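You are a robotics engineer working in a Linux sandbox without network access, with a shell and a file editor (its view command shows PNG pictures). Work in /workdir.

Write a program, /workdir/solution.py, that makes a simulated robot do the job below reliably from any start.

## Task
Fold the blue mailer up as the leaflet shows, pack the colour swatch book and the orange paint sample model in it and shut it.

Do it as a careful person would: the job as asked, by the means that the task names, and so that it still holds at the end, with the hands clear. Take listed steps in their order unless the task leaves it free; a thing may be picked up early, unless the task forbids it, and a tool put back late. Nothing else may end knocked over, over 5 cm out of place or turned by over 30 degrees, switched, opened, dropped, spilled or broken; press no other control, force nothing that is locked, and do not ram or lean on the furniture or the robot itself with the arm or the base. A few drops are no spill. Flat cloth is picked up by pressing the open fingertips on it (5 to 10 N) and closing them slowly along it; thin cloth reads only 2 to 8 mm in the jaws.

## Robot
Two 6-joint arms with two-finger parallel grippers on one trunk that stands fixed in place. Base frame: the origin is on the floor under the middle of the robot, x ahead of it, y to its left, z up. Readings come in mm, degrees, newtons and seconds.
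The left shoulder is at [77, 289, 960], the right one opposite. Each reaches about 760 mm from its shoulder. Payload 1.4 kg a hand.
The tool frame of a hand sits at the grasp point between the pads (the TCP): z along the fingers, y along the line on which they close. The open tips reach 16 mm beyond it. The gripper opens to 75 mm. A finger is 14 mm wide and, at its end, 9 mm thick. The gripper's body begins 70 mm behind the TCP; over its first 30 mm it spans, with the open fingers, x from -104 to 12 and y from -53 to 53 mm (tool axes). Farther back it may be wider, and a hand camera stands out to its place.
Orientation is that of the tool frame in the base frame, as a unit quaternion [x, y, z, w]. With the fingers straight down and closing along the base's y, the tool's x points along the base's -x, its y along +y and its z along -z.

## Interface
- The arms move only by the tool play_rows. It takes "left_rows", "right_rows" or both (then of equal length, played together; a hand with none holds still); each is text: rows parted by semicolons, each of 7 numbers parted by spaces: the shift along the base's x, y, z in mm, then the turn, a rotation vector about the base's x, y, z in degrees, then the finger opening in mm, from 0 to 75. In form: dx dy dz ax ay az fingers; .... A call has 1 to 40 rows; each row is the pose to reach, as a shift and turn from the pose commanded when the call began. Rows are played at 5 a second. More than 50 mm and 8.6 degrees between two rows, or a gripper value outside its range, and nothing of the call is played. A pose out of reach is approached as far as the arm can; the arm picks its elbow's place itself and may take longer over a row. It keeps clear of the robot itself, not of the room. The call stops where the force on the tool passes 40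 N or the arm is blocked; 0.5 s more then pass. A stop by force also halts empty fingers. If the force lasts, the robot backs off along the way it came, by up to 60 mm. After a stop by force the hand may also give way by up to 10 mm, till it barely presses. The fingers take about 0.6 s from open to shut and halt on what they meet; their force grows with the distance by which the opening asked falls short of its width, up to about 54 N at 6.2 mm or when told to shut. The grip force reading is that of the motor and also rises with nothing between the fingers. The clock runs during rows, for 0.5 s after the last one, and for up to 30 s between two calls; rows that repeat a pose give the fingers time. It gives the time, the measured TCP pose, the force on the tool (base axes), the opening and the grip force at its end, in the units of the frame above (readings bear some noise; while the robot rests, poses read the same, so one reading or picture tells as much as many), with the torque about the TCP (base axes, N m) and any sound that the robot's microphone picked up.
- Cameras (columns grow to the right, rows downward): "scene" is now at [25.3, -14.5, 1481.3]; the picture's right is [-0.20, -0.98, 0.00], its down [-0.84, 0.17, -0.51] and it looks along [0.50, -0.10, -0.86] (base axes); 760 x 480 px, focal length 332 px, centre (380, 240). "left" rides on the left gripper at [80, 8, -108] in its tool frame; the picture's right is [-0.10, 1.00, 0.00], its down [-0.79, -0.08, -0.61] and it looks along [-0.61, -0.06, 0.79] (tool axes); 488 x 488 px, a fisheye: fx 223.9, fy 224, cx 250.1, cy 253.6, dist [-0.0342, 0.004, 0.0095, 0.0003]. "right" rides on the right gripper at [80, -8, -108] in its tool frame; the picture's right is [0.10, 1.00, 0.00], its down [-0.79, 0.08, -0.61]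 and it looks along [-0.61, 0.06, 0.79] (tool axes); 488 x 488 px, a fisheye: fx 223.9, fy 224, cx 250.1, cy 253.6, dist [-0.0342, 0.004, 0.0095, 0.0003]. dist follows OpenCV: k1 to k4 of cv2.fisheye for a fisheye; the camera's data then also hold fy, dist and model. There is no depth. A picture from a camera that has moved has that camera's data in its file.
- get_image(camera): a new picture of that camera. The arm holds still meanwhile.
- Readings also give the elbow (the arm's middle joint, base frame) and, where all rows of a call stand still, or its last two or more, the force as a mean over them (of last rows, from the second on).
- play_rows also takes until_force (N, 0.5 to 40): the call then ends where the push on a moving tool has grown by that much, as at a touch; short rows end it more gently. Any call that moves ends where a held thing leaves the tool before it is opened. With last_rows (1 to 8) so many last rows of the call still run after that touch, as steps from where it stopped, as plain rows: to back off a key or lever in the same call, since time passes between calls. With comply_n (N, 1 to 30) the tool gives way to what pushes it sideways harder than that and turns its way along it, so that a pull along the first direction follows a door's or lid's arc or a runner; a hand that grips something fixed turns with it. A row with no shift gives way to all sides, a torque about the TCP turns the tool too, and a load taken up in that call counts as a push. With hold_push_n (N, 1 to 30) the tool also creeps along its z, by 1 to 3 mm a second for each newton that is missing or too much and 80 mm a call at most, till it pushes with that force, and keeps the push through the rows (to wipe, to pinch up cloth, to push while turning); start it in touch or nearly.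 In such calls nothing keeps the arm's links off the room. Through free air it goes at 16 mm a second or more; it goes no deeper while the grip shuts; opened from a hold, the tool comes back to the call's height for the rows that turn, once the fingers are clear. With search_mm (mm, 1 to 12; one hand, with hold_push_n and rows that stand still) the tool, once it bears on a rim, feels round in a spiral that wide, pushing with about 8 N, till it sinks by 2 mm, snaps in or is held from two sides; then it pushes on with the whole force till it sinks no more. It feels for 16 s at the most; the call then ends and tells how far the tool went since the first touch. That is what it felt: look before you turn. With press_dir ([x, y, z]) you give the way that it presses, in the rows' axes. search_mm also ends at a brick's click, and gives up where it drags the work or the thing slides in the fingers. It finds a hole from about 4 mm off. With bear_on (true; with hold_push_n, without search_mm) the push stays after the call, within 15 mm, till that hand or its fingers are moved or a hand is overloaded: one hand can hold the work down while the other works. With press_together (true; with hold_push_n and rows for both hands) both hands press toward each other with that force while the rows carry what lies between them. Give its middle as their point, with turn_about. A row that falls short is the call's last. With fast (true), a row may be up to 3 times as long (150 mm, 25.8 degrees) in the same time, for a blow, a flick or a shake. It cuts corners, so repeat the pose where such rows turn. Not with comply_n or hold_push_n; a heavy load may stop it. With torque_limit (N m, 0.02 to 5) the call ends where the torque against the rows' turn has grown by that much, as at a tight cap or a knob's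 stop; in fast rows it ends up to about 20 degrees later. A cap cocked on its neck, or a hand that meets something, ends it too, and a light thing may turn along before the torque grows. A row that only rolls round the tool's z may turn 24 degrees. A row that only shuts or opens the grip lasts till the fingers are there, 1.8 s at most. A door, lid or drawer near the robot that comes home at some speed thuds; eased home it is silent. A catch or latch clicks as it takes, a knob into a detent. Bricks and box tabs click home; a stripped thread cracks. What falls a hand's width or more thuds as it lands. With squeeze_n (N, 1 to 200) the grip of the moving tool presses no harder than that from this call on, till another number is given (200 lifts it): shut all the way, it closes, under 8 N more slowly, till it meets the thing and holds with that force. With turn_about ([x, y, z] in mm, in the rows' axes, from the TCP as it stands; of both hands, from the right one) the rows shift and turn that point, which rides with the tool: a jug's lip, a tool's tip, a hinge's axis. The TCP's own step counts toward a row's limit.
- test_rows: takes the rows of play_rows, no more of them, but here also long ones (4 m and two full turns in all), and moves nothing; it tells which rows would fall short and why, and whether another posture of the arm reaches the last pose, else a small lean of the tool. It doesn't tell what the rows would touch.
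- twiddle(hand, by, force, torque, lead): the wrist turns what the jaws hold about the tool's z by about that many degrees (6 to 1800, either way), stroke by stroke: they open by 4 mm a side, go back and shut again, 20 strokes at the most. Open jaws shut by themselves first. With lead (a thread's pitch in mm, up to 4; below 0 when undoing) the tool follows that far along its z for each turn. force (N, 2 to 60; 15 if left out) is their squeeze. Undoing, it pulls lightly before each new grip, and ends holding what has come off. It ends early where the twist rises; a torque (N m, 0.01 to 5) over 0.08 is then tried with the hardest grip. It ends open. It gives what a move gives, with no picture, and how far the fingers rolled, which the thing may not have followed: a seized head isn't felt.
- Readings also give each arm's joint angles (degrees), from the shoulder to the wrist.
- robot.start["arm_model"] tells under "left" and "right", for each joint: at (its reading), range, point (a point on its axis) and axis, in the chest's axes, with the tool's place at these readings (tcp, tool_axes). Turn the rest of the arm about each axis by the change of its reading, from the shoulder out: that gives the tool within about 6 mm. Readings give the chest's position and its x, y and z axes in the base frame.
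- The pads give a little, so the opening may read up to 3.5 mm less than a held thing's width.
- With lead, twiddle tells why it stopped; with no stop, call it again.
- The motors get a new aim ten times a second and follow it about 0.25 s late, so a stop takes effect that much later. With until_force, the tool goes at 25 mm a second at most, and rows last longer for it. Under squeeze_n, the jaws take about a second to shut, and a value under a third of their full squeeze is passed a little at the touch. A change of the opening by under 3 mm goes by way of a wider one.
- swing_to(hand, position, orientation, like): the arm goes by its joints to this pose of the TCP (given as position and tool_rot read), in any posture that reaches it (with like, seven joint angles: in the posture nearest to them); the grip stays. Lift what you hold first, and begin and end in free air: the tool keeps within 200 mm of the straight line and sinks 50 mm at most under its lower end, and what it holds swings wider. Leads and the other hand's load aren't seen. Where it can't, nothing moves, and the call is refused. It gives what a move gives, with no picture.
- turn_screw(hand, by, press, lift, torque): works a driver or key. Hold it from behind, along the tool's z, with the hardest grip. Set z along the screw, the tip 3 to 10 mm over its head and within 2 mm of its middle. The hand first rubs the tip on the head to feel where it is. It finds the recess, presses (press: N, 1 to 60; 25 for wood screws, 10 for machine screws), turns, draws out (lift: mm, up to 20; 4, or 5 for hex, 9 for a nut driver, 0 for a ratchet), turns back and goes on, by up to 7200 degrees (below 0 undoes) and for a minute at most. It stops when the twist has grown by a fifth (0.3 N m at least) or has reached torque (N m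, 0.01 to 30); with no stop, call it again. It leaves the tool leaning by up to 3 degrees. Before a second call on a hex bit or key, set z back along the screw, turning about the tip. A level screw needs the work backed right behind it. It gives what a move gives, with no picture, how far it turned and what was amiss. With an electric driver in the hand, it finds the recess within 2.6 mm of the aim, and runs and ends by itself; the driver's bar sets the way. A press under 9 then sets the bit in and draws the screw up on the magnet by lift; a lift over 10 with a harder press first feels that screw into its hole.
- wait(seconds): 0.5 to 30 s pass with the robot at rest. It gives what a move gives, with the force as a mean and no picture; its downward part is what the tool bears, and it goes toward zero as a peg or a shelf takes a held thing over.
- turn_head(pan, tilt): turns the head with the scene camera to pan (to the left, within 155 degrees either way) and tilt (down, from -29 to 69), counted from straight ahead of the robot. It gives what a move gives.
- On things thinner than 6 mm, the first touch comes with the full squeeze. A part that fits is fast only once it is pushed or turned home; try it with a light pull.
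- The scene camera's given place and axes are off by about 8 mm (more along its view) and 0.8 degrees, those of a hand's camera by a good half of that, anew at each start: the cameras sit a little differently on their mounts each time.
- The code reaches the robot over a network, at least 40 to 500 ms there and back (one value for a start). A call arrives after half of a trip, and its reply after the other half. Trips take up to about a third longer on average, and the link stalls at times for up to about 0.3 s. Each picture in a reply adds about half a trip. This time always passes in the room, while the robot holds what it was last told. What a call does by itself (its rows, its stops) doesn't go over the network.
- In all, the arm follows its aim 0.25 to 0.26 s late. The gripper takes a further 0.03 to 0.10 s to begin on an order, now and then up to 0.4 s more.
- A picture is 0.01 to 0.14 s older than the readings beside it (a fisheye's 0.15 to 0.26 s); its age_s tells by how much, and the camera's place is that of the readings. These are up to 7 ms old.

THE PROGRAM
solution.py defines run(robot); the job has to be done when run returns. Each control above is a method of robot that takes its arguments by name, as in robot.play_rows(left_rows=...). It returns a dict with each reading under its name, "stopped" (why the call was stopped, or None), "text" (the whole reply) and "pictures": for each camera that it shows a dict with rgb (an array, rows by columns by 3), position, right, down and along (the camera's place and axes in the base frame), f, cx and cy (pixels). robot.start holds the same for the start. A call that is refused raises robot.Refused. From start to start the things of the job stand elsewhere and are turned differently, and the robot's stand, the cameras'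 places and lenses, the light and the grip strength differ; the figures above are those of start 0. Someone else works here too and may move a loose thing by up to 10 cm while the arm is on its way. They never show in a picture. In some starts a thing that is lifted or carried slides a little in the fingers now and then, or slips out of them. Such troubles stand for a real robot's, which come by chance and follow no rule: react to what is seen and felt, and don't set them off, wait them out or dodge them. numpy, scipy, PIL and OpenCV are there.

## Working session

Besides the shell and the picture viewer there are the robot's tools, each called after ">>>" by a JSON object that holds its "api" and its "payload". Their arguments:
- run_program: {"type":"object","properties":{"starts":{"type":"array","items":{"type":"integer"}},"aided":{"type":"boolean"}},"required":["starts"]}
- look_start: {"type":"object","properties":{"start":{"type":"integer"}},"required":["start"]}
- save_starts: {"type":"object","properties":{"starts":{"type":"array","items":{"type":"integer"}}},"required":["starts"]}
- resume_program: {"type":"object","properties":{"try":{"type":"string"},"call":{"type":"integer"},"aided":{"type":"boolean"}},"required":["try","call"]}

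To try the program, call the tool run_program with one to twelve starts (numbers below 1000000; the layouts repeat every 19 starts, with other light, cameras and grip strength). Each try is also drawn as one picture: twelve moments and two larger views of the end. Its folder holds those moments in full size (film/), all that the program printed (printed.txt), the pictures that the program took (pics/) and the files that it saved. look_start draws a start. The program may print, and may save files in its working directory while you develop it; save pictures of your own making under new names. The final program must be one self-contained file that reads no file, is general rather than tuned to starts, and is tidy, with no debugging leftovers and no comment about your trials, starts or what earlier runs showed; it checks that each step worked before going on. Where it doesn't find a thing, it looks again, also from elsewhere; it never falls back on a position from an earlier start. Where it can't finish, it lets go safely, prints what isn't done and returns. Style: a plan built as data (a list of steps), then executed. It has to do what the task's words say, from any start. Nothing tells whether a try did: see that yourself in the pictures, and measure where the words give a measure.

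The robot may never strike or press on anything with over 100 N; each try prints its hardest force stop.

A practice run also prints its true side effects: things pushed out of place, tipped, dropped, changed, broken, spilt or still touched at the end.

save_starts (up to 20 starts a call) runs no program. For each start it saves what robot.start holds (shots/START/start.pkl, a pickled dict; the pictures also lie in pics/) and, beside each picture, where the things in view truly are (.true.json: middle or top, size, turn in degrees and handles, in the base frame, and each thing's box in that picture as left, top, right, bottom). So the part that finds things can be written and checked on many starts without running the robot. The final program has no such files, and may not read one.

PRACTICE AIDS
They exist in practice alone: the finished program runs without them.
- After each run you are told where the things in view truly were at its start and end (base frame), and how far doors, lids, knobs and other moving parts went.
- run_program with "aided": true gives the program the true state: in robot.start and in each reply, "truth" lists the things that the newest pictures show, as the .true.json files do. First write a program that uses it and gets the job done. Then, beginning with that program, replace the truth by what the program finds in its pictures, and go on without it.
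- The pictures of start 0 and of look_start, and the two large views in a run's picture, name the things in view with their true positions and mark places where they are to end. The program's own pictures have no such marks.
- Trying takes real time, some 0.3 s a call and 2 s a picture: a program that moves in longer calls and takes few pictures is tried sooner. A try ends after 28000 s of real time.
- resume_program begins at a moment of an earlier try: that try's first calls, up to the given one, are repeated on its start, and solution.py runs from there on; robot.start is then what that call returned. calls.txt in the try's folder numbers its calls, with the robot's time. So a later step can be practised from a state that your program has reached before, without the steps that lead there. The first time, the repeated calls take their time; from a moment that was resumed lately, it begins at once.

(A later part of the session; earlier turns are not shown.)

```bash
cd /workdir; ls; wc -l *.py
```

```text
__pycache__
a1.py
a2.py
a3.py
a4.py
act.py
aud.py
box.py
cal.pkl
cal.py
cal2.py
calchk.py
calchk2.py
cl.py
cl2.py
dev.py
drive.py
dry.py
dump.py
exp_A2.py
eye.py
fing.py
flat.py
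frc.py
geo.py
job.py
lay.py
lg
lib.py
mont.py
near.py
o1.py
o2.py
o3.py
o4.py
o5.py
o6.py
o7.py
o8.py
old
pics
plan1.py
rect.py
rect2.py
rect3.py
runs
seq.py
shots
solution.py
st2.py
st3.py
st4.py
st5.py
st6.py
start0
t1.py
top.py
tr.py
v
vis.py
w1.py
ways.py
xp.py
xq.py
xr.py
    18 a1.py
    11 a2.py
     7 a3.py
    16 a4.py
   210 act.py
    30 aud.py
    74 box.py
    16 cal.py
    19 cal2.py
    13 calchk.py
    21 calchk2.py
    16 cl.py
    14 cl2.py
   102 dev.py
    32 drive.py
    37 dry.py
     7 dump.py
    40 exp_A2.py
   282 eye.py
    32 fing.py
    41 flat.py
     6 frc.py
   312 geo.py
   496 job.py
     6 lay.py
   127 lib.py
    15 mont.py
    32 near.py
    34 o1.py
     8 o2.py
    16 o3.py
    17 o4.py
    16 o5.py
    19 o6.py
     7 o7.py
    13 o8.py
    21 plan1.py
    25 rect.py
    24 rect2.py
    18 rect3.py
    15 seq.py
    32 solution.py
    17 st2.py
    12 st3.py
    13 st4.py
     9 st5.py
     7 st6.py
    12 t1.py
    12 top.py
     7 tr.py
    89 vis.py
     9 w1.py
   288 ways.py
    98 xp.py
    65 xq.py
   123 xr.py
  3058 total
```

```bash
cd /workdir; cat geo.py
```

```text
import itertools
from contextlib import suppress
from typing import NamedTuple

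import cv2
import numpy as np
from scipy.ndimage import map_coordinates
from scipy.optimize import least_squares
from scipy.sparse import coo_matrix
from scipy.sparse.csgraph import dijkstra
from scipy.spatial.transform import Rotation

# ---------------------------------------------------------------- geometry (mm, degrees, newtons)

X, Y, Z = np.eye(3)
RAD = np.pi / 180


def vec(*values):
    return np.array(values, float)


def cos(degrees):
    return np.cos(degrees * RAD)


def sin(degrees):
    return np.sin(degrees * RAD)


def unit(v):
    return v / (np.linalg.norm(v, axis=-1, keepdims=True) + 1e-12)


def wrap(degrees):
    return (degrees + 180) % 360 - 180


def spin(rotation_vector):
    """The matrix of a rotation vector given in degrees."""
    return Rotation.from_rotvec(np.asarray(rotation_vector) * RAD).as_matrix()


def rotvec(matrix):
    return Rotation.from_matrix(matrix).as_rotvec() / RAD


def frame(axes, origin):
    matrix = np.eye(4)
    matrix[:3, :3], matrix[:3, 3] = axes, origin
    return matrix


def into(matrix, points):
    """Points of a frame, in the coordinates of its parent."""
    return np.asarray(points, float) @ matrix[:3, :3].T + matrix[:3, 3]


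def out_of(matrix, points):
    return (points - matrix[:3, 3]) @ matrix[:3, :3]


def steps(start, end, *sizes):
    """Even steps from start (left out) to end."""
    return np.linspace(start, end, int(np.max(abs(end - start) / vec(*sizes))) + 2)[1:]


def inside(points, polygon):
    a, b = polygon, np.roll(polygon, -1, 0)
    x, y = points[:, :1], points[:, 1:2]
    cut = a[:, 0] + (y - a[:, 1]) * (b[:, 0] - a[:, 0]) / (b[:, 1] - a[:, 1] + 1e-12)
    return (((a[:, 1] > y) != (b[:, 1] > y)) & (x < cut)).sum(1) % 2 == 1


def polygon_distance(points, polygon):
    """Distance of points in space from a polygon that lies in the plane z = 0."""
    edge, offset = np.roll(polygon, -1, 0) - polygon, points[:, None, :2] - polygon
    share = np.clip((offset * edge).sum(-1) / (edge * edge).sum(-1), 0, 1)
    beside = np.linalg.norm(offset - share[..., None] * edge, axis=-1).min(1)
    return np.hypot(np.where(inside(points, polygon), 0, beside), points[:, 2])


# ---------------------------------------------------------------- the arms
# A hand's pose is the point between its fingertips and its tool axes.

LEFT, RIGHT = HANDS = 'left', 'right'
SIGN = {LEFT: 1, RIGHT: -1}
OTHER = {LEFT: RIGHT, RIGHT: LEFT}
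TIP = 16
DOWN = np.diag([-1., 1, -1])
WRIST = vec(-44, 0, -182.3)
UPPER_ARM, FOREARM, WRIST_LINK, ELBOW_BEND = 264, 252.24, 74, 13.77
JOINT_RANGE = vec([-148, 173], [-88, 118], [2, 175], [-88, 88], [2, 178], [-118, 118])
JOINT_STIFFNESS = vec(80, 80, 80, 10, 10, 10) * 1000 * RAD ** 2  # N mm per square degree
STAND_FRONT, STAND_TOP = 155, 880


def arm_root(hand):
    return vec(60, 300 * SIGN[hand], 960)


def arm_links(hand, q):
    """Shoulder, elbow, forearm's end and wrist of an arm with the joint angles q."""
    heading = -SIGN[hand] * q[..., 0]
    out = np.stack([cos(heading), sin(heading), 0 * heading], -1)
    points = [arm_root(hand) + 20 * out]
    for length, pitch in ((UPPER_ARM, q[..., 1]), (FOREARM, q[..., 1] + q[..., 2] - ELBOW_BEND),
                          (WRIST_LINK, q[..., 1:4].sum(-1))):
        points.append(points[-1] + length * (sin(pitch)[..., None] * out + cos(pitch)[..., None] * Z))
    return points


def hand_pose(hand, q):
    s = SIGN[hand]
    axes = Rotation.from_euler('ZYX', [-s * q[0], q[1:4].sum() - 180, s * (q[4] - 90)], degrees=True).as_matrix()
    axes = axes @ spin(Z * s * q[5]) @ DOWN
    return arm_links(hand, q)[-1] - axes @ WRIST, axes


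def solve_joints(hand, tip, axes):
    """Joint angles for poses, and the room (about in degrees) that they leave to the arm's limits."""
    s, wrist = SIGN[hand], tip + axes @ WRIST
    reach = wrist - arm_root(hand)
    heading = np.arctan2(reach[..., 1], reach[..., 0])
    c, n, m = np.cos(heading)[..., None], np.sin(heading)[..., None], axes @ DOWN
    ahead, across = c * m[..., 0, :] + n * m[..., 1, :], c * m[..., 1, :] - n * m[..., 0, :]
    pitch = np.arctan2(ahead[..., 2], m[..., 2, 2]) + np.pi
    r = np.hypot(reach[..., 0], reach[..., 1]) - 20 - WRIST_LINK * np.sin(pitch)
    z = reach[..., 2] - WRIST_LINK * np.cos(pitch)
    stretch = (r * r + z * z - UPPER_ARM ** 2 - FOREARM ** 2) / (2 * UPPER_ARM * FOREARM)
    bend = np.arccos(np.clip(stretch, -1, 1))
    shoulder = np.arctan2(r, z) - np.arctan2(FOREARM * np.sin(bend), UPPER_ARM + FOREARM * np.cos(bend))
    elbow = bend + ELBOW_BEND * RAD
    q = np.stack([-s * heading, shoulder, elbow, pitch - shoulder - elbow,
                  np.pi / 2 - s * np.arcsin(np.clip(across[..., 2], -1, 1)),
                  s * np.arctan2(across[..., 0], across[..., 1])], -1) / RAD
    room = np.minimum(q - JOINT_RANGE[:, 0], JOINT_RANGE[:, 1] - q).min(-1)
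    room = np.minimum(room, .7 * (q[..., 2] - 32) - 200 * np.maximum(stretch - 1, 0))
    for point, radius in ((wrist, 58), (arm_links(hand, q)[2], 58),
                          (tip + axes @ vec(80, 0, -136), 40), (tip + axes @ vec(-90, 0, -101), 55)):
        gap = np.hypot(np.maximum(point[..., 0] - STAND_FRONT, 0), np.maximum(point[..., 2] - STAND_TOP, 0))
        room = np.minimum(room, (gap - radius) / 2.5)
    return q, room


def jacobian(hand, q, offset):
    """Shift of a point of the tool, and its turn, for a degree of each joint."""
    tip, axes = hand_pose(hand, q)
    moved = [hand_pose(hand, q + step) for step in .01 * np.eye(6)]
    return 100 * np.array([np.r_[t + a @ offset - tip - axes @ offset, rotvec(a @ axes.T)] for t, a in moved]).T


def lattice(spans, pitch):
    return vec(*itertools.product(*[np.linspace(a, b, int(np.ceil(abs(b - a) / pitch)) + 1) for a, b in spans]))


def finger_points(gap, pitch=4):
    """Points of both fingers, in the tool's axes from between the tips."""
    slices = []
    for side, back in itertools.product((1, -1), np.arange(0, 86, pitch)):
        thickness = np.interp(back, [0, 27, 58, 86], [2.5, 7.3, 20, 16])
        width = np.interp(back, [0, 56, 86], [6.6, 45, 60])
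        slices.append(lattice([(-width, 6.9), (side * gap / 2, side * (gap / 2 + thickness)), (-back, -back)], pitch))
    return np.concatenate(slices)


HAND_BODY = np.concatenate([lattice(part, 28) for part in (  # the gripper's body, the wrist and the camera
    [(-104, 12), (-53, 53), (-86, -116)], [(-80, -8), (-36, 36), (-140, -220)], [(30, 104), (-22, 22), (-116, -150)])])


def hand_points(gap, load=0):
    """A coarse hull of the hand, with a thing of the length load in its fingers."""
    return np.concatenate([finger_points(gap, 14), HAND_BODY, lattice([(-load / 2, load / 2), (-gap / 2, gap / 2), (0, 0)], 20)])


def tool_axes(along, closing):
    along = unit(along)
    closing = unit(closing - along * (along @ closing))
    return np.c_[np.cross(closing, along), closing, along]


def leaning(toward, tilt, closing=None):
    """Fingers down, the hand leaning toward an azimuth; closing is the azimuth of its y axis when upright."""
    closing = toward if closing is None else closing
    return spin(tilt * vec(-sin(toward), cos(toward), 0)) @ spin(Z * (closing - 90)) @ DOWN


class Way(NamedTuple):
    """A pose of a hand, as a rule in the mailer's frame."""
    at: np.ndarray
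    axes: np.ndarray
    gap: float = 0    # the opening of the fingers
    press: float = 0  # the force with which it bears down
    pad: int = 0      # 0: `at` lies between the fingertips; +1 or -1: at the tip on that side of the tool's y

    def but(self, shift=(0, 0, 0), back=0, **changes):
        return self._replace(at=self.at + shift - back * self.axes[:, 2], **changes)

    @property
    def tip(self):
        return self.at - self.axes[:, 1] * self.pad * self.gap / 2

    def on(self, side):
        """The pose, worked out for the mailer's left side, for either side."""
        flip = vec(SIGN[side], 1, 1)
        return self._replace(at=self.at * flip, axes=self.axes * flip[:, None] * vec(1, SIGN[side], 1),
                             pad=self.pad * SIGN[side])


# ---------------------------------------------------------------- the mailer
# Its frame lies in the middle of the base: x to the right, y toward the lid, z up from the card's middle plane.

CARD = 2.5


class Panel(NamedTuple):
    parent: str
    crease: np.ndarray   # a point of the crease, in the flat blank
    outward: np.ndarray  # the direction from the crease into the panel
    outline: np.ndarray


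def mailer_panels():
    def both(*half):
        return np.r_[vec(*half), vec(*half)[::-1] * (-1, 1)]

    panels = {
        'base': Panel('', 0 * X, 0 * X, both((88.3, -51.5), (88.3, 51.5))),
        'front': Panel('base', -51.5 * Y, -Y, both((.1, -102), (7, -105), (10, -112.3), (85, -112.3), (85, -51.5))),
        'back': Panel('base', 51.5 * Y, Y, both((85, 51.5), (85, 112.4))),
        'lid': Panel('back', 112.4 * Y, Y, both((77, 112.4), (77, 212))),
        'flap': Panel('lid', 212 * Y, Y, both((72, 212), (72, 252), (67, 264), (55, 269)))}
    ear = vec((85, 54), (127, 54), (131, 58), (131, 96), (105, 109), (85, 112))
    for side in HANDS:
        for name, parent, crease, outline in (
                ('front ear', 'front', 85, ear * (1, -1)),
                ('back ear', 'back', 85, ear),
                ('outer', 'base', 88.3, vec((88.3, -52), (149.4, -52), (149.4, 52), (88.3, 52))),
                ('top', side + ' outer', 149.4, vec((149.4, -49), (156.3, -48.5), (156.3, 48.5), (149.4, 49))),
                ('inner', side + ' top', 156.3, vec((156.3, -48.5), (213.5, -45.5), (213.5, -11), (216.5, -9),
                                                    (216.5, 9), (213.5, 11), (213.5, 45.5), (156.3, 48.5))),
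                ('wing', 'lid', 77, vec((77, 113.5), (85, 114.5), (97, 120), (113, 135), (128, 160), (128, 189),
                                        (77, 208)))):
            s = -SIGN[side]
            panels[f'{side} {name}'] = Panel(parent, s * crease * X, s * X, outline * (s, 1))
    return panels


PANELS = mailer_panels()
CREASES = list(PANELS)[1:]


def panel_frames(angles):
    """For each panel, the frame that takes the flat blank to where that panel stands."""
    frames = {'base': np.eye(4)}
    for name in CREASES:
        panel = PANELS[name]
        axes = spin(np.cross(panel.outward, Z) * angles.get(name, 0))
        frames[name] = frames[panel.parent] @ frame(axes, panel.crease - axes @ panel.crease)
    return frames


def card_distance(points, frames):
    return min(polygon_distance(out_of(matrix, points), PANELS[name].outline).min() for name, matrix in frames.items())


def touching(frames, name, point, axes):
    """The pose in which shut fingers just touch the outer face of a panel, their tip at a point of the blank."""
    matrix = frames[name]
    tip = into(matrix, vec(*point, 0))
    fingers = out_of(matrix, SHUT_FINGERS @ axes.T + tip)
    depth = fingers[inside(fingers, PANELS[name].outline), 2].max(initial=2)
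    return Way(tip - matrix[:3, 2] * (depth + CARD / 2), axes)


SHUT_FINGERS = finger_points(0)


class Hinge:
    """Poses of a hand that points at a crease, with its fingers closing across the card."""

    def __init__(self, name, along, slant=0, flip=1, angles=None):
        panel = PANELS[name]
        parent = panel_frames(angles or {})[panel.parent] if panel.parent != 'base' else np.eye(4)
        line = np.abs(np.cross(panel.outward, Z))
        self.name, self.along, self.slant, self.flip, self.angles = name, along, slant, flip, angles or {}
        self.origin = into(parent, panel.crease + along * line)
        self.out, self.up, self.line = (parent[:3, :3] @ v for v in (panel.outward, Z, line))
        self.width = np.sort((panel.outline - panel.crease[:2]) @ panel.outward[:2])[-4 if 'inner' in name else -1]
        self.corner = 6.7 * abs(sin(slant))  # how far the corner of a slanted fingertip leads its middle

    def __eq__(self, other):
        return all(getattr(self, key) == getattr(other, key) for key in ('name', 'along', 'slant', 'flip'))

    def at(self, angles):
        """The same hold, with the creases at other angles."""
        return Hinge(self.name, self.along, self.slant, self.flip, angles)

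    def depth(self, radius):
        """How far fingers that pinch at this radius have to draw back to be free of the panel."""
        if self.name == 'lid':  # the fingers come in over the flap's corner or over a wing
            return ((72 if abs(self.slant) < 50 else 120) + 10 - abs(self.along)) / sin(abs(self.slant))
        return (self.width - radius) / cos(self.slant)

    def way(self, out, up, angle, gap, press=0, pad=0):
        """pad +1 places the finger on the side of the panel's inner face, -1 the other one."""
        radial, normal = cos(angle) * self.out + sin(angle) * self.up, cos(angle) * self.up - sin(angle) * self.out
        axes = tool_axes(-cos(self.slant) * radial - sin(self.slant) * self.line, self.flip * normal)
        return Way(self.origin + out * self.out + up * self.up, axes, gap, press, self.flip * pad)

    def grip(self, angle, radius, gap=0, press=0):
        return self.way(radius * cos(angle), radius * sin(angle), angle, gap, press)
```

```bash
cd /workdir; cat act.py ways.py
```

```text
from eye import *

# ---------------------------------------------------------------- moving the robot

TABLE = 740
ROW_SHIFT, ROW_TURN = 44, 8.2


class Trouble(Exception):
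    """A step went otherwise than it should."""


class Aim(NamedTuple):
    """A commanded pose in the base frame."""
    tip: np.ndarray
    axes: np.ndarray
    gap: float

    @property
    def tcp(self):
        return self.tip - TIP * self.axes[:, 2]


def between(start, ends, shift, turn):
    """Rows that lead through the aims in steps of at most so many millimetres and degrees."""
    rows = []
    for end in ends:
        swing = rotvec(end.axes @ start.axes.T)
        count = int(max(np.linalg.norm(end.tip - start.tip) / shift, np.linalg.norm(swing) / turn)) + 1
        rows += [Aim(start.tip + share * (end.tip - start.tip), spin(share * swing) @ start.axes,
                     start.gap + share * (end.gap - start.gap)) for share in np.arange(1, count + 1) / count]
        start = end
    return rows


class Rig:
    """The robot, moved by poses in the mailer's frame."""

    def __init__(self, robot):
        self.robot, self.reading, self.belief = robot, robot.start, Belief(TABLE)
        self.aims = {hand: self.read(hand) for hand in HANDS}
        self.lag = {hand: np.zeros(6) for hand in HANDS}
        self.holder = self.held_way = self.held_error = None  # the hand that the mailer goes with, and its pose on it
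        self.mount_fits, self.heard, self.loaded = {hand: [] for hand in HANDS}, '', None
        for hand in HANDS:
            view, aim = View(hand, robot.start['pictures'][hand]), self.aims[hand]
            self.belief.nominal[hand] = self.belief.mount[hand] = np.linalg.inv(frame(aim.axes, aim.tip)) @ view.given

    def call(self, control, **arguments):
        try:
            reply = getattr(self.robot, control)(**arguments)
        except self.robot.Refused as refusal:
            raise Trouble(f'{control} was refused: {refusal}') from refusal
        self.heard += str(reply.get('heard', ''))
        if 'left_position' in reply:
            self.reading = reply
        return reply

    def wait(self, seconds):
        self.call('wait', seconds=seconds)

    def read(self, hand):
        axes = Rotation.from_quat(self.reading[hand + '_tool_rot']).as_matrix()
        return Aim(self.reading[hand + '_position'] + TIP * axes[:, 2], axes, min(max(self.opening(hand), 0), 75))

    def opening(self, hand):
        return self.reading[hand + '_opening']

    def joints(self, hand, aim=None):
        return solve_joints(hand, *(aim or self.read(hand))[:2])[0]

    def true_frame(self, hand):
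        tip, axes = hand_pose(hand, self.joints(hand) + self.belief.offsets(hand))
        return frame(axes, tip)

    def where(self, hand):
        """The pose that a hand has, in the mailer's frame."""
        local = np.linalg.inv(self.belief.pose) @ self.true_frame(hand)
        return Way(local[:3, 3], local[:3, :3], self.aims[hand].gap)

    def local(self, way):
        """A pose in the base frame, in the mailer's frame."""
        return way._replace(at=out_of(self.belief.pose, way.at), axes=self.belief.pose[:3, :3].T @ way.axes)

    def view(self, camera):
        view = View(camera, self.call('get_image', camera=camera)['pictures'][camera])
        if camera in HANDS and len(self.mount_fits[camera]) < 4 and self.opening(camera) > 35:
            change, share = find_mount(view, self.belief.nominal[camera], self.opening(camera))
            if share > .85:
                self.mount_fits[camera].append(change)
                self.belief.mount[camera] = nudged(self.belief.nominal[camera], np.mean(self.mount_fits[camera], 0))
        return view

    def command(self, hand, way, pose=None):
        """The joint angles to command for a pose, given that the joints read wrong and give under a load."""
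        pose = self.belief.pose if pose is None else pose
        q, room = solve_joints(hand, into(pose, way.tip), pose[:3, :3] @ way.axes)
        if room < -4:
            raise Trouble(f'a pose is out of the {hand} arm\'s reach')
        if way.press:
            q = q - way.press * jacobian(hand, q, Y * way.pad * way.gap / 2)[2] / JOINT_STIFFNESS
        return q - self.belief.offsets(hand)

    def aim(self, hand, way, pose=None):
        return Aim(*hand_pose(hand, self.command(hand, way, pose)), way.gap)

    def play(self, hand, aims, shift=36, turn=ROW_TURN, **options):
        rows = between(self.aims[hand], aims, shift, turn)
        while rows:
            start, batch = self.aims[hand], rows[:40]
            text = ';'.join(' '.join(f'{v:.2f}' for v in (*(row.tcp - start.tcp), *rotvec(row.axes @ start.axes.T),
                                                          np.clip(row.gap, 0, 75))) for row in batch)
            reply = self.call('play_rows', **{hand + '_rows': text}, **options)
            cut = reply['stopped'] or next((f'{key}: {reply[key]}' for key in reply if 'out of reach' in key), None)
            self.aims[hand], rows = batch[-1], rows[40:]
            if cut:
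                done = min(int(cut.split('row ')[1].split()[0]), len(batch)) - 1
                self.aims[hand] = self.read(hand)._replace(gap=batch[done].gap)
                if 'left the tool' not in cut:
                    raise Trouble(cut)
                rows = between(self.aims[hand], batch[done:] + rows, ROW_SHIFT, ROW_TURN)

    def go(self, hand, *ways, steady=False, **pace):
        """Goes through poses. With steady, it keeps making up for what the joints gave way when last eased."""
        self.lag[hand] = self.lag[hand] * steady
        self.play(hand, [Aim(*hand_pose(hand, self.command(hand, way) + self.lag[hand]), way.gap) for way in ways], **pace)

    def ease(self, hand, *ways, keep=.85):
        """Goes pose by pose, each time making up for what the soft joints gave way at the last one."""
        for way in ways:
            self.track()
            lag = keep * (self.joints(hand, self.aims[hand]) - self.joints(hand))
            self.lag[hand] = lag * min(1, 9 / max(abs(lag).max(), 1e-6))
            self.go(hand, way, steady=True, shift=14, turn=6)

    def relax(self, hand):
        """Takes the strain out of an arm where it stands."""
        self.play(hand, [self.read(hand)._replace(gap=self.aims[hand].gap)] * 2)

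    def held_place(self):
        """Where the mailer is, going by the holding hand alone."""
        held = self.true_frame(self.holder)
        turn = held[:3, :3] @ self.held_way.axes.T
        yaw = np.arctan2(turn[1, 0] - turn[0, 1], turn[0, 0] + turn[1, 1]) / RAD
        return vec(*(held[:3, 3] - spin(Z * yaw) @ self.held_way.tip)[:2], yaw)

    def track(self):
        """Lets the believed mailer go along with the hand that holds it."""
        if self.holder:
            place = self.held_place()
            self.belief.mean[Belief.PLACE] = place + spin(Z * place[2]) @ self.held_error

    def anchor(self):
        if self.holder:
            place = self.held_place()
            error = self.belief.place - place
            self.held_error = spin(-Z * place[2]) @ vec(*error[:2], wrap(error[2]))

    def clearance(self, hand, path, gap, frames):
        """The least room between a hand on a path of joint angles and the card, the table and the other hand."""
        hull, other = hand_points(max(gap, self.opening(hand)), 120 * (hand == self.loaded)), self.true_frame(OTHER[hand])
        poses = [hand_pose(hand, q + self.belief.offsets(hand)) for q in path]
        points = np.concatenate([hull @ axes.T + tip for tip, axes in poses])
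        others = into(other, vec((0, 0, 0), (-30, 0, -60), (-44, 0, -120), (-44, 0, -180), (70, 0, -130)))
        return min(card_distance(points, frames), points[:, 2].min() - TABLE - 25,
                   np.linalg.norm(points[:, None] - others, axis=2).min() - 70)

    def travel(self, hand, way, pose=None):
        """Goes through free air by the joints, rising on the way as far as it takes to clear the mailer."""
        start, end, frames = self.joints(hand, self.aims[hand]), self.command(hand, way, pose), self.belief.frames()
        gap, count, routes = max(way.gap, self.aims[hand].gap), int(abs(end - start).max() / 9) + 2, []
        enough = min(20, self.clearance(hand, [start, end], gap, frames) - 4)
        for rise, inward in itertools.product((0, 50, 110, 180, 250), (0, 60, 140)):
            def raised(q, share):
                tip, axes = hand_pose(hand, q)
                return solve_joints(hand, tip + share * (rise * Z + inward * unit((arm_root(hand) - tip) * (1, 1, 0))), axes)

            shares = np.linspace(0, 1, int(np.hypot(rise, inward) / 35) + 2)[1:-1]
            path, room = zip(*[raised(start, share) for share in shares],
                             *[raised(start + share * (end - start), 1) for share in np.linspace(0, 1, count + 1)],
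                             *[raised(end, share) for share in shares[::-1]])
            if min(room) > min(2, room[0] - 1 if rise + inward == 0 else 2) - 4:
                routes.append((self.clearance(hand, path, gap, frames), path))
                if routes[-1][0] > enough:
                    break
        if not routes:
            raise Trouble(f'the {hand} arm has no way there')
        path = [*max(routes, key=lambda route: route[0])[1], end]
        gaps = np.linspace(self.aims[hand].gap, way.gap, len(path))
        self.play(hand, [Aim(*hand_pose(hand, q), g) for q, g in zip(path, gaps)], shift=ROW_SHIFT)

    def park(self, hand):
        tip = vec(270, 400 * SIGN[hand], 930)
        if np.linalg.norm(self.aims[hand].tip - tip) > 45:
            self.travel(hand, Way(tip, spin(Z * 25 * SIGN[hand]) @ DOWN, self.aims[hand].gap), np.eye(4))

    def touch_down(self, hand, way):
        """Sets both fingertips on the card, and learns from that how high they truly are."""
        way = way._replace(at=way.tip, pad=0)
        self.ease(hand, way.but(5 * Z))
        self.go(hand, way, *[way.but(press=8)] * 3, steady=True, shift=6)
        q, rows, misses = self.joints(hand) + self.belief.offsets(hand), np.zeros((2, len(self.belief.mean))), []
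        tip, axes = hand_pose(hand, q)
        for row, pad in zip(rows, (1, -1)):
            offset = Y * pad * way.gap / 2
            row[Belief.JOINTS[hand]] = row[Belief.POSTURE[hand]] = jacobian(hand, q, offset)[2]
            row[Belief.HEIGHT] = -1
            misses.append(into(self.belief.pose, way.tip + way.axes @ offset)[2] - (tip + axes @ offset)[2])
        self.belief.observe(rows, np.clip(misses, -5, 5), .6)
        return misses
from act import *

# ---------------------------------------------------------------- hand poses of the folds
# Poses at one side of the mailer are worked out for its left side; Way.on mirrors them.

SCOOP = 47  # a finger at this angle slides in under a raised edge
HOLD, LID_HOLD = 13, 11  # the forces with which the holding hand keeps the mailer on the table
# Creases spring back to about 0.6 of the angle that they were held at, so they are bent well beyond square.
FRONT_FOLD, BACK_RAISE, BACK_FOLD, EAR_FOLD, WING_FOLD = 150, 104, 152, 146, 155
UPRIGHT = 94
LID_BACK = -15  # this takes the wing out of the way of the hand at the back ear
WALL_LOW = 70  # walls that lean out this far lift their ears clear of the rising side
GRIP = {'front': 25, 'lid': 87}  # how far from the crease the fingertips hold
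WALL_GRIP, LID_GRIP = GRIP.values()


def straddle(hinge, inside, lean, gap, press=0):
    """One fingertip on the card inside a crease, the other one beyond the panel's edge."""
    return hinge.way(-inside, CARD / 2 + hinge.corner, 90 + lean, gap, press, pad=1)


def handle_ways(hinge):
    return [straddle(hinge, 9, -2, 75), straddle(hinge, 9, -2, 75).but(55 * Z), straddle(hinge, 5, 38, 56),
            hinge.way(hinge.width + 12, 4, SCOOP, 40, pad=-1), hinge.way(hinge.width + 14, 30, SCOOP, 40, pad=-1),
            hinge.grip(SCOOP, hinge.width - 20)]


def hinges(name, hand, along, slants, angles=None):
    """Ways to hold a panel toward the hand's own side, leaning to that side, with the gripper's body off the table."""
    return [Hinge(name, -along * SIGN[hand], -slant * SIGN[hand], flip, angles)
            for slant in slants for flip in (1, -1) if slant * SIGN[hand] * flip > -25]


def lid_hinges(hand, back, flat=True):
    """Ways to pinch the lid over the flap's corner, clear of the wing."""
    return [Hinge('lid', -along * SIGN[hand], -slant * SIGN[hand], -SIGN[hand], {'back': back})
            for along, slant in ((36, 32), (36, 42), (54, 64), (54, 75))[:4 if flat else 2]]


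def presser(hinge, press=0):
    """Shut fingers that reach over the front wall and keep the base down."""
    return hinge.way(-38, CARD / 2 + hinge.corner, 70, 0, press).but(-.5 * hinge.origin[0] * X)


def under_flap(toward, angle):
    """A finger that raises the back wall, the lid and the flap as one, by the flap's edge."""
    point = (-48, np.interp(angle, [0, 90], [232, 214]))
    way = touching(panel_frames({'back': angle}), 'flap', point, leaning(toward, 50))
    return way.but(max(9 - way.at[2], 0) * Z)


def behind_ear(end, wall, angle):
    """A finger that folds an ear in, while the hand keeps clear of the lid's wing and of the other ear."""
    if end == 'front':
        height, axes = -78, leaning(np.interp(angle, [20, 70, 100, 144], [192, 220, 220, 208]), 52, 210)
    else:
        toward = np.interp(angle, [0, 45, 80, 115, 146], [200, 220, 234, 248, 253])
        height, axes = 82, leaning(toward, np.interp(angle, [0, 45, 80, 115, 146], [54, 52, 42, 32, 29]))
    name = f'left {end} ear'
    return touching(panel_frames({end: wall, name: angle}), name, (-122, height), axes)


def at_side(x, z, tilt, gap=0, forward=1, pad=0):
    return Way(vec(x, -12, z), spin(29 * forward * X) @ leaning(180, tilt), gap, 0, pad)


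def under_side(angle):
    """A finger that raises the side's three panels as one."""
    return at_side(-88.3 - 100 * cos(angle) - 4 * sin(angle), 100 * sin(angle) - 4 * cos(angle),
                   np.interp(angle, [30, 90], [48, 20]), forward=np.interp(angle, [30, 80], [0, 1]))


def rolling(angle):
    """One finger rolls the inner wall over, while the other one stays outside the outer wall."""
    x, z = -85 + 42 * sin(angle) - 2 * cos(angle), 61 + 42 * cos(angle) + 2 * sin(angle)
    outer = np.interp(angle, [115, 160], [-108, -91])
    return at_side(x, z, np.interp(angle, [0, 90], [20, 0]), 0 if angle < 40 else x - outer, pad=-1)


def ear_ways(end):
    return [behind_ear(end, 87, angle) for angle in (-15, 60, EAR_FOLD)] + [behind_ear(end, 87, -15).but(vec(-35, 0, 25))]


def side_ways(side):
    return [way.on(side) for way in (*ear_ways('front'), at_side(-235, 10, 48, forward=0), under_side(60), under_side(90))]


def roll_ways(side):
    ways = [under_side(25).but(-30 * X), under_side(60), under_side(90), *map(rolling, (45, 90, 178)), at_side(-85, 90, 0)]
    return [way.on(side) for way in ways]


def behind_wing(angles, angle):
    axes = leaning(np.interp(angle, [20, 155], [182, 240]), 52)
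    return touching(panel_frames({**angles, 'left wing': angle}), 'left wing', (-118, 172), axes)


def on_lid(back, lid, radius=45, across=35):
    return touching(panel_frames({'back': back, 'lid': lid}), 'lid', (-across, 112.4 + radius), leaning(185, 40))


def on_flap(back, lid, flap, radius=40, across=3):
    frames = panel_frames({'back': back, 'lid': lid, 'flap': flap})
    return touching(frames, 'flap', (-across, 212 + radius), leaning(240, 45))


def backstop(option, press=0):
    """Open fingers that stand on the table, with the back of one of them behind the top of the back wall."""
    slant, flip = option
    axes = leaning(180, slant, 90 * flip)
    middle = axes @ vec(-19, 0, -58 / cos(slant))
    return Way(vec(-middle[0], 112, 6.7 * sin(slant) - CARD / 2), axes, 75, press)


def item_grip(option, at, yaw, gap=0):
    """Fingers across a thing that lies along the azimuth yaw, leaning toward the camera's side."""
    slant, turn = option
    return Way(at + 6.7 * abs(sin(slant)) * Z, leaning(yaw + turn, slant, yaw + turn - 90), gap)


def place_frame(place, height=TABLE + CARD / 2):
    return frame(spin(Z * place[2]), vec(*place[:2], height))


def reach_room(hand, places, ways):
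    """For each place of the mailer, the least room that the poses leave to the arm's limits."""
    turns = Rotation.from_euler('z', places[:, 2:], degrees=True).as_matrix()[:, None]
    tips = (turns @ vec(*[way.tip for way in ways])[..., None])[..., 0]
    tips += np.c_[places[:, :2], np.full(len(places), TABLE)][:, None]
    return solve_joints(hand, tips, turns @ vec(*[way.axes for way in ways]))[1].min(1)


class Need(NamedTuple):
    """Poses that a hand has to reach, in one of several ways."""
    hand: str
    ways: object
    options: list = (None,)
    limit: object = None  # the room that anything else leaves, for an option and the places

    def rooms(self, places):
        rooms = np.array([reach_room(self.hand, places, self.ways(option)) for option in self.options])
        return np.minimum(rooms, [self.limit(option, places) for option in self.options]) if self.limit else rooms

    def best(self, place):
        return self.options[self.rooms(place[None]).argmax()]


class Grip(NamedTuple):
    """A pinch by which a hand can carry the mailer."""
    hand: str
    hinge: Hinge
    angle: float
    radius: float

    @property
    def way(self):
        return self.hinge.grip(self.angle, self.radius)

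    @property
    def entry(self):
        return self.way.but(back=self.hinge.depth(self.radius) + 26)


def plan_move(here, grips, held, hold, needs, crowding, renew):
    """The cheapest way to a place at which the needs are met, by carrying the mailer and changing grip.

    held is the number of the present grip and hold the need of the grip to end with; either may be None.
    With renew, the present grip will not do for that.
    Gives the way as pairs of a grip's number (or None) and a place, and the room left at its end.
    """
    spans = [here[k] + 15 * np.arange(min(-((here[k] - low) // 15), 0), max((high - here[k]) // 15, 0) + 1)
             for k, (low, high) in enumerate(((290, 545), (-75, 380)))] + [here[2] + np.arange(0, 360, 10)]
    places = np.stack(np.meshgrid(*spans, indexing='ij'), -1)
    cells, places = np.arange(places[..., 0].size).reshape(places.shape[:3]), places.reshape(-1, 3)
    start, crowded, count = abs(places - here).sum(1).argmin(), crowding(places), len(places)
    usable = np.flatnonzero(crowded < crowded[start] + 45)
    links = [(cells[:-1], cells[1:], .3), (cells[:, :-1], cells[:, 1:], .3), (cells, np.roll(cells, 1, 2), .5)]

    def spread(rooms, chosen):
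        full = np.full(count, -99.)
        full[chosen] = rooms
        return full

    work, chosen = np.full(count, 99.), usable
    for need in needs:
        work = np.minimum(work, spread(need.rooms(places[chosen]).max(0), chosen))
        chosen = np.flatnonzero(work >= min(work.max(), 10) - 30)
    rooms, edges = np.full((len(grips) + 1, count), -99.), []
    rooms[-1] = -99 if hold else work
    for number, grip in enumerate(grips):
        carrying = spread(reach_room(grip.hand, places[usable], [grip.way]), usable)
        carrying[start] = max(carrying[start], 1.1) if number == held else carrying[start]
        strain, able = .15 * np.maximum(10 - carrying, 0) + .04 * crowded, np.flatnonzero(carrying > 1)
        for a, b, cost in links:
            a, b = (ends[(carrying[a] > 1) & (carrying[b] > 1)] for ends in (a, b))
            edges.append((a + number * count, b + number * count, cost + (strain[a] + strain[b]) / 2))
        entering = np.minimum(reach_room(grip.hand, places[able], [grip.entry]), carrying[able])
        doors = able[entering > -1]
        edges.append((doors + number * count, doors + len(grips) * count, 5 + np.maximum(8 - entering[entering > -1], 0)))
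        if hold and hold.hand == grip.hand and (not renew if number == held else grip.hinge in hold.options):
            holding = reach_room(grip.hand, places[chosen], hold.ways(grip.hinge))
            rooms[number] = np.minimum(work, spread(holding, chosen))
    a, b, cost = map(np.concatenate, zip(*edges))
    effort, before = dijkstra(coo_matrix((cost, (a, b)), (rooms.size, rooms.size)), directed=False,
                              indices=start + count * (len(grips) if held is None else held), return_predecessors=True)
    route = [(effort + (np.maximum(15 - rooms, 0) + 3 * np.maximum(6 - rooms, 0) + .4 * crowded).ravel()).argmin()]
    while before[route[0]] >= 0:
        route.insert(0, before[route[0]])
    return [(node // count if node // count < len(grips) else None, places[node % count]) for node in route], rooms.flat[route[-1]]


def front_need(hand):
    return Need(hand, lambda hinge: handle_ways(hinge) + [hinge.grip(90, 40)], hinges('front', hand, 55, (-30, -15, 0, 15, 30)))


def wall_need(hand, *angles, rise=0):
    """To hold the front wall at these angles, and to lift the mailer at the first one."""
    return Need(hand, lambda hinge: [hinge.grip(angle, WALL_GRIP) for angle in angles] +
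                [hinge.grip(angles[0], WALL_GRIP).but(rise * Z)], hinges('front', hand, 55, (20, 32)))


def by_lid(hinge, back, lid, press=0):
    """The pinch on the lid, with the back wall and the lid at these angles."""
    return hinge.at({'back': back}).grip(lid, LID_GRIP, 0, press)


def lid_need(hand, *angles, flat=True, rise=0):
    """To hold the lid with the back wall and the lid at these pairs of angles, and to lift the mailer at the first."""
    return Need(hand, lambda hinge: [by_lid(hinge, *pair) for pair in angles] + [by_lid(hinge, *angles[0]).but(rise * Z)],
                lid_hinges(hand, 88, flat))


def back_needs(hand):
    def pusher(toward):
        ways = [under_flap(toward, angle) for angle in (0, 45, 90, BACK_RAISE)]
        return [way.on(OTHER[hand]) for way in (*ways, ways[0].but(-50 * X + 30 * Z))]

    return [wall_need(hand, 45, WALL_LOW, rise=100),
            Need(hand, lambda hinge: [presser(hinge), presser(hinge).but(70 * Z)], hinges('front', hand, 55, (0,))),
            Need(OTHER[hand], pusher, (160, 175, 190)),
            Need(OTHER[hand], lambda hinge: [Grip('', hinge, 0, LID_GRIP).entry], lid_hinges(OTHER[hand], 50))]


VARIANT = {}
def back_ear_needs(side):
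    return [lid_need(OTHER[side], (76, 0), (87, LID_BACK)), Need(side, lambda _: [way.on(side) for way in ear_ways('back')])]


def side_needs(side, by_lid=False):
    hold = lid_need(OTHER[side], (88, 0), rise=65) if by_lid else wall_need(OTHER[side], WALL_LOW, 89, rise=65)
    return [hold, Need(side, lambda _: side_ways(side))]


def roll_needs(side):
    return [lid_need(OTHER[side], (76, 0), (UPRIGHT, 0)), Need(side, lambda _: roll_ways(side))]


def wing_needs(side, angles, tilt):
    return [lid_need(OTHER[side], (88, 0), (88, tilt), flat=False),
            Need(side, lambda _: [behind_wing(angles, angle).but(out * X).on(side)
                                  for angle, out in ((-20, -45), (-20, 0), (60, 0), (WING_FOLD, 0))])]


def pack_need(hand, middle, yaw, rest):
    """To pick a thing up, clear of the mailer, and to set it down in it. Options are the grips for both."""
    def picks(option):
        return [item_grip(option[0], middle + (up - TABLE) * Z, yaw) for up in (-4, 70)]

    def limit(option, places):
        pick = picks(option)[0]
        hull = (HAND_BODY @ pick.axes.T + pick.tip)[:, :2] - places[:, None, :2]
        c, s = cos(places[:, 2:]), sin(places[:, 2:])
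        beside = np.maximum(abs(c * hull[..., 0] + s * hull[..., 1]) - 130, abs(c * hull[..., 1] - s * hull[..., 0] - 5) - 60)
        return np.minimum((beside.min(1) - 15) / 2, reach_room(hand, np.zeros((1, 3)), picks(option))) - abs(option[0][0]) / 8

    options = [((slant, a), (slant, b)) for slant in (-8, 0, 15, 30) for a in (0, 180) for b in (0, 180)]
    options = [option for option in options if reach_room(hand, np.zeros((1, 3)), picks(option))[0] > 0] or options
    return Need(hand, lambda option: [item_grip(option[1], rest + shift, 0) for shift in (0, vec(0, -35, 85))], options, limit)


def tuck_needs(hand):
    """The hand tucks the flap in, while the other one holds the lid down or stands behind the mailer."""
    other = OTHER[hand]
    return [Need(other, lambda option: [backstop(option).but(back=back).on(other) for back in (0, 90)],
                 [(0, -1), (10, -1), (20, -1), (0, 1), (10, 1), (20, 1), (30, 1)]),
            Need(other, lambda _: [on_lid(88, lid).on(other) for lid in (25, 88)]),
            Need(hand, lambda _: [way.on(hand) for way in (on_flap(88, 88, 0), on_flap(88, 82, 75), on_flap(88, 52, 30).but(back=30),
                                                           on_flap(88, 60, 112), on_lid(88, 60, 80, 0), on_lid(88, 90, 80, 0))])]
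```

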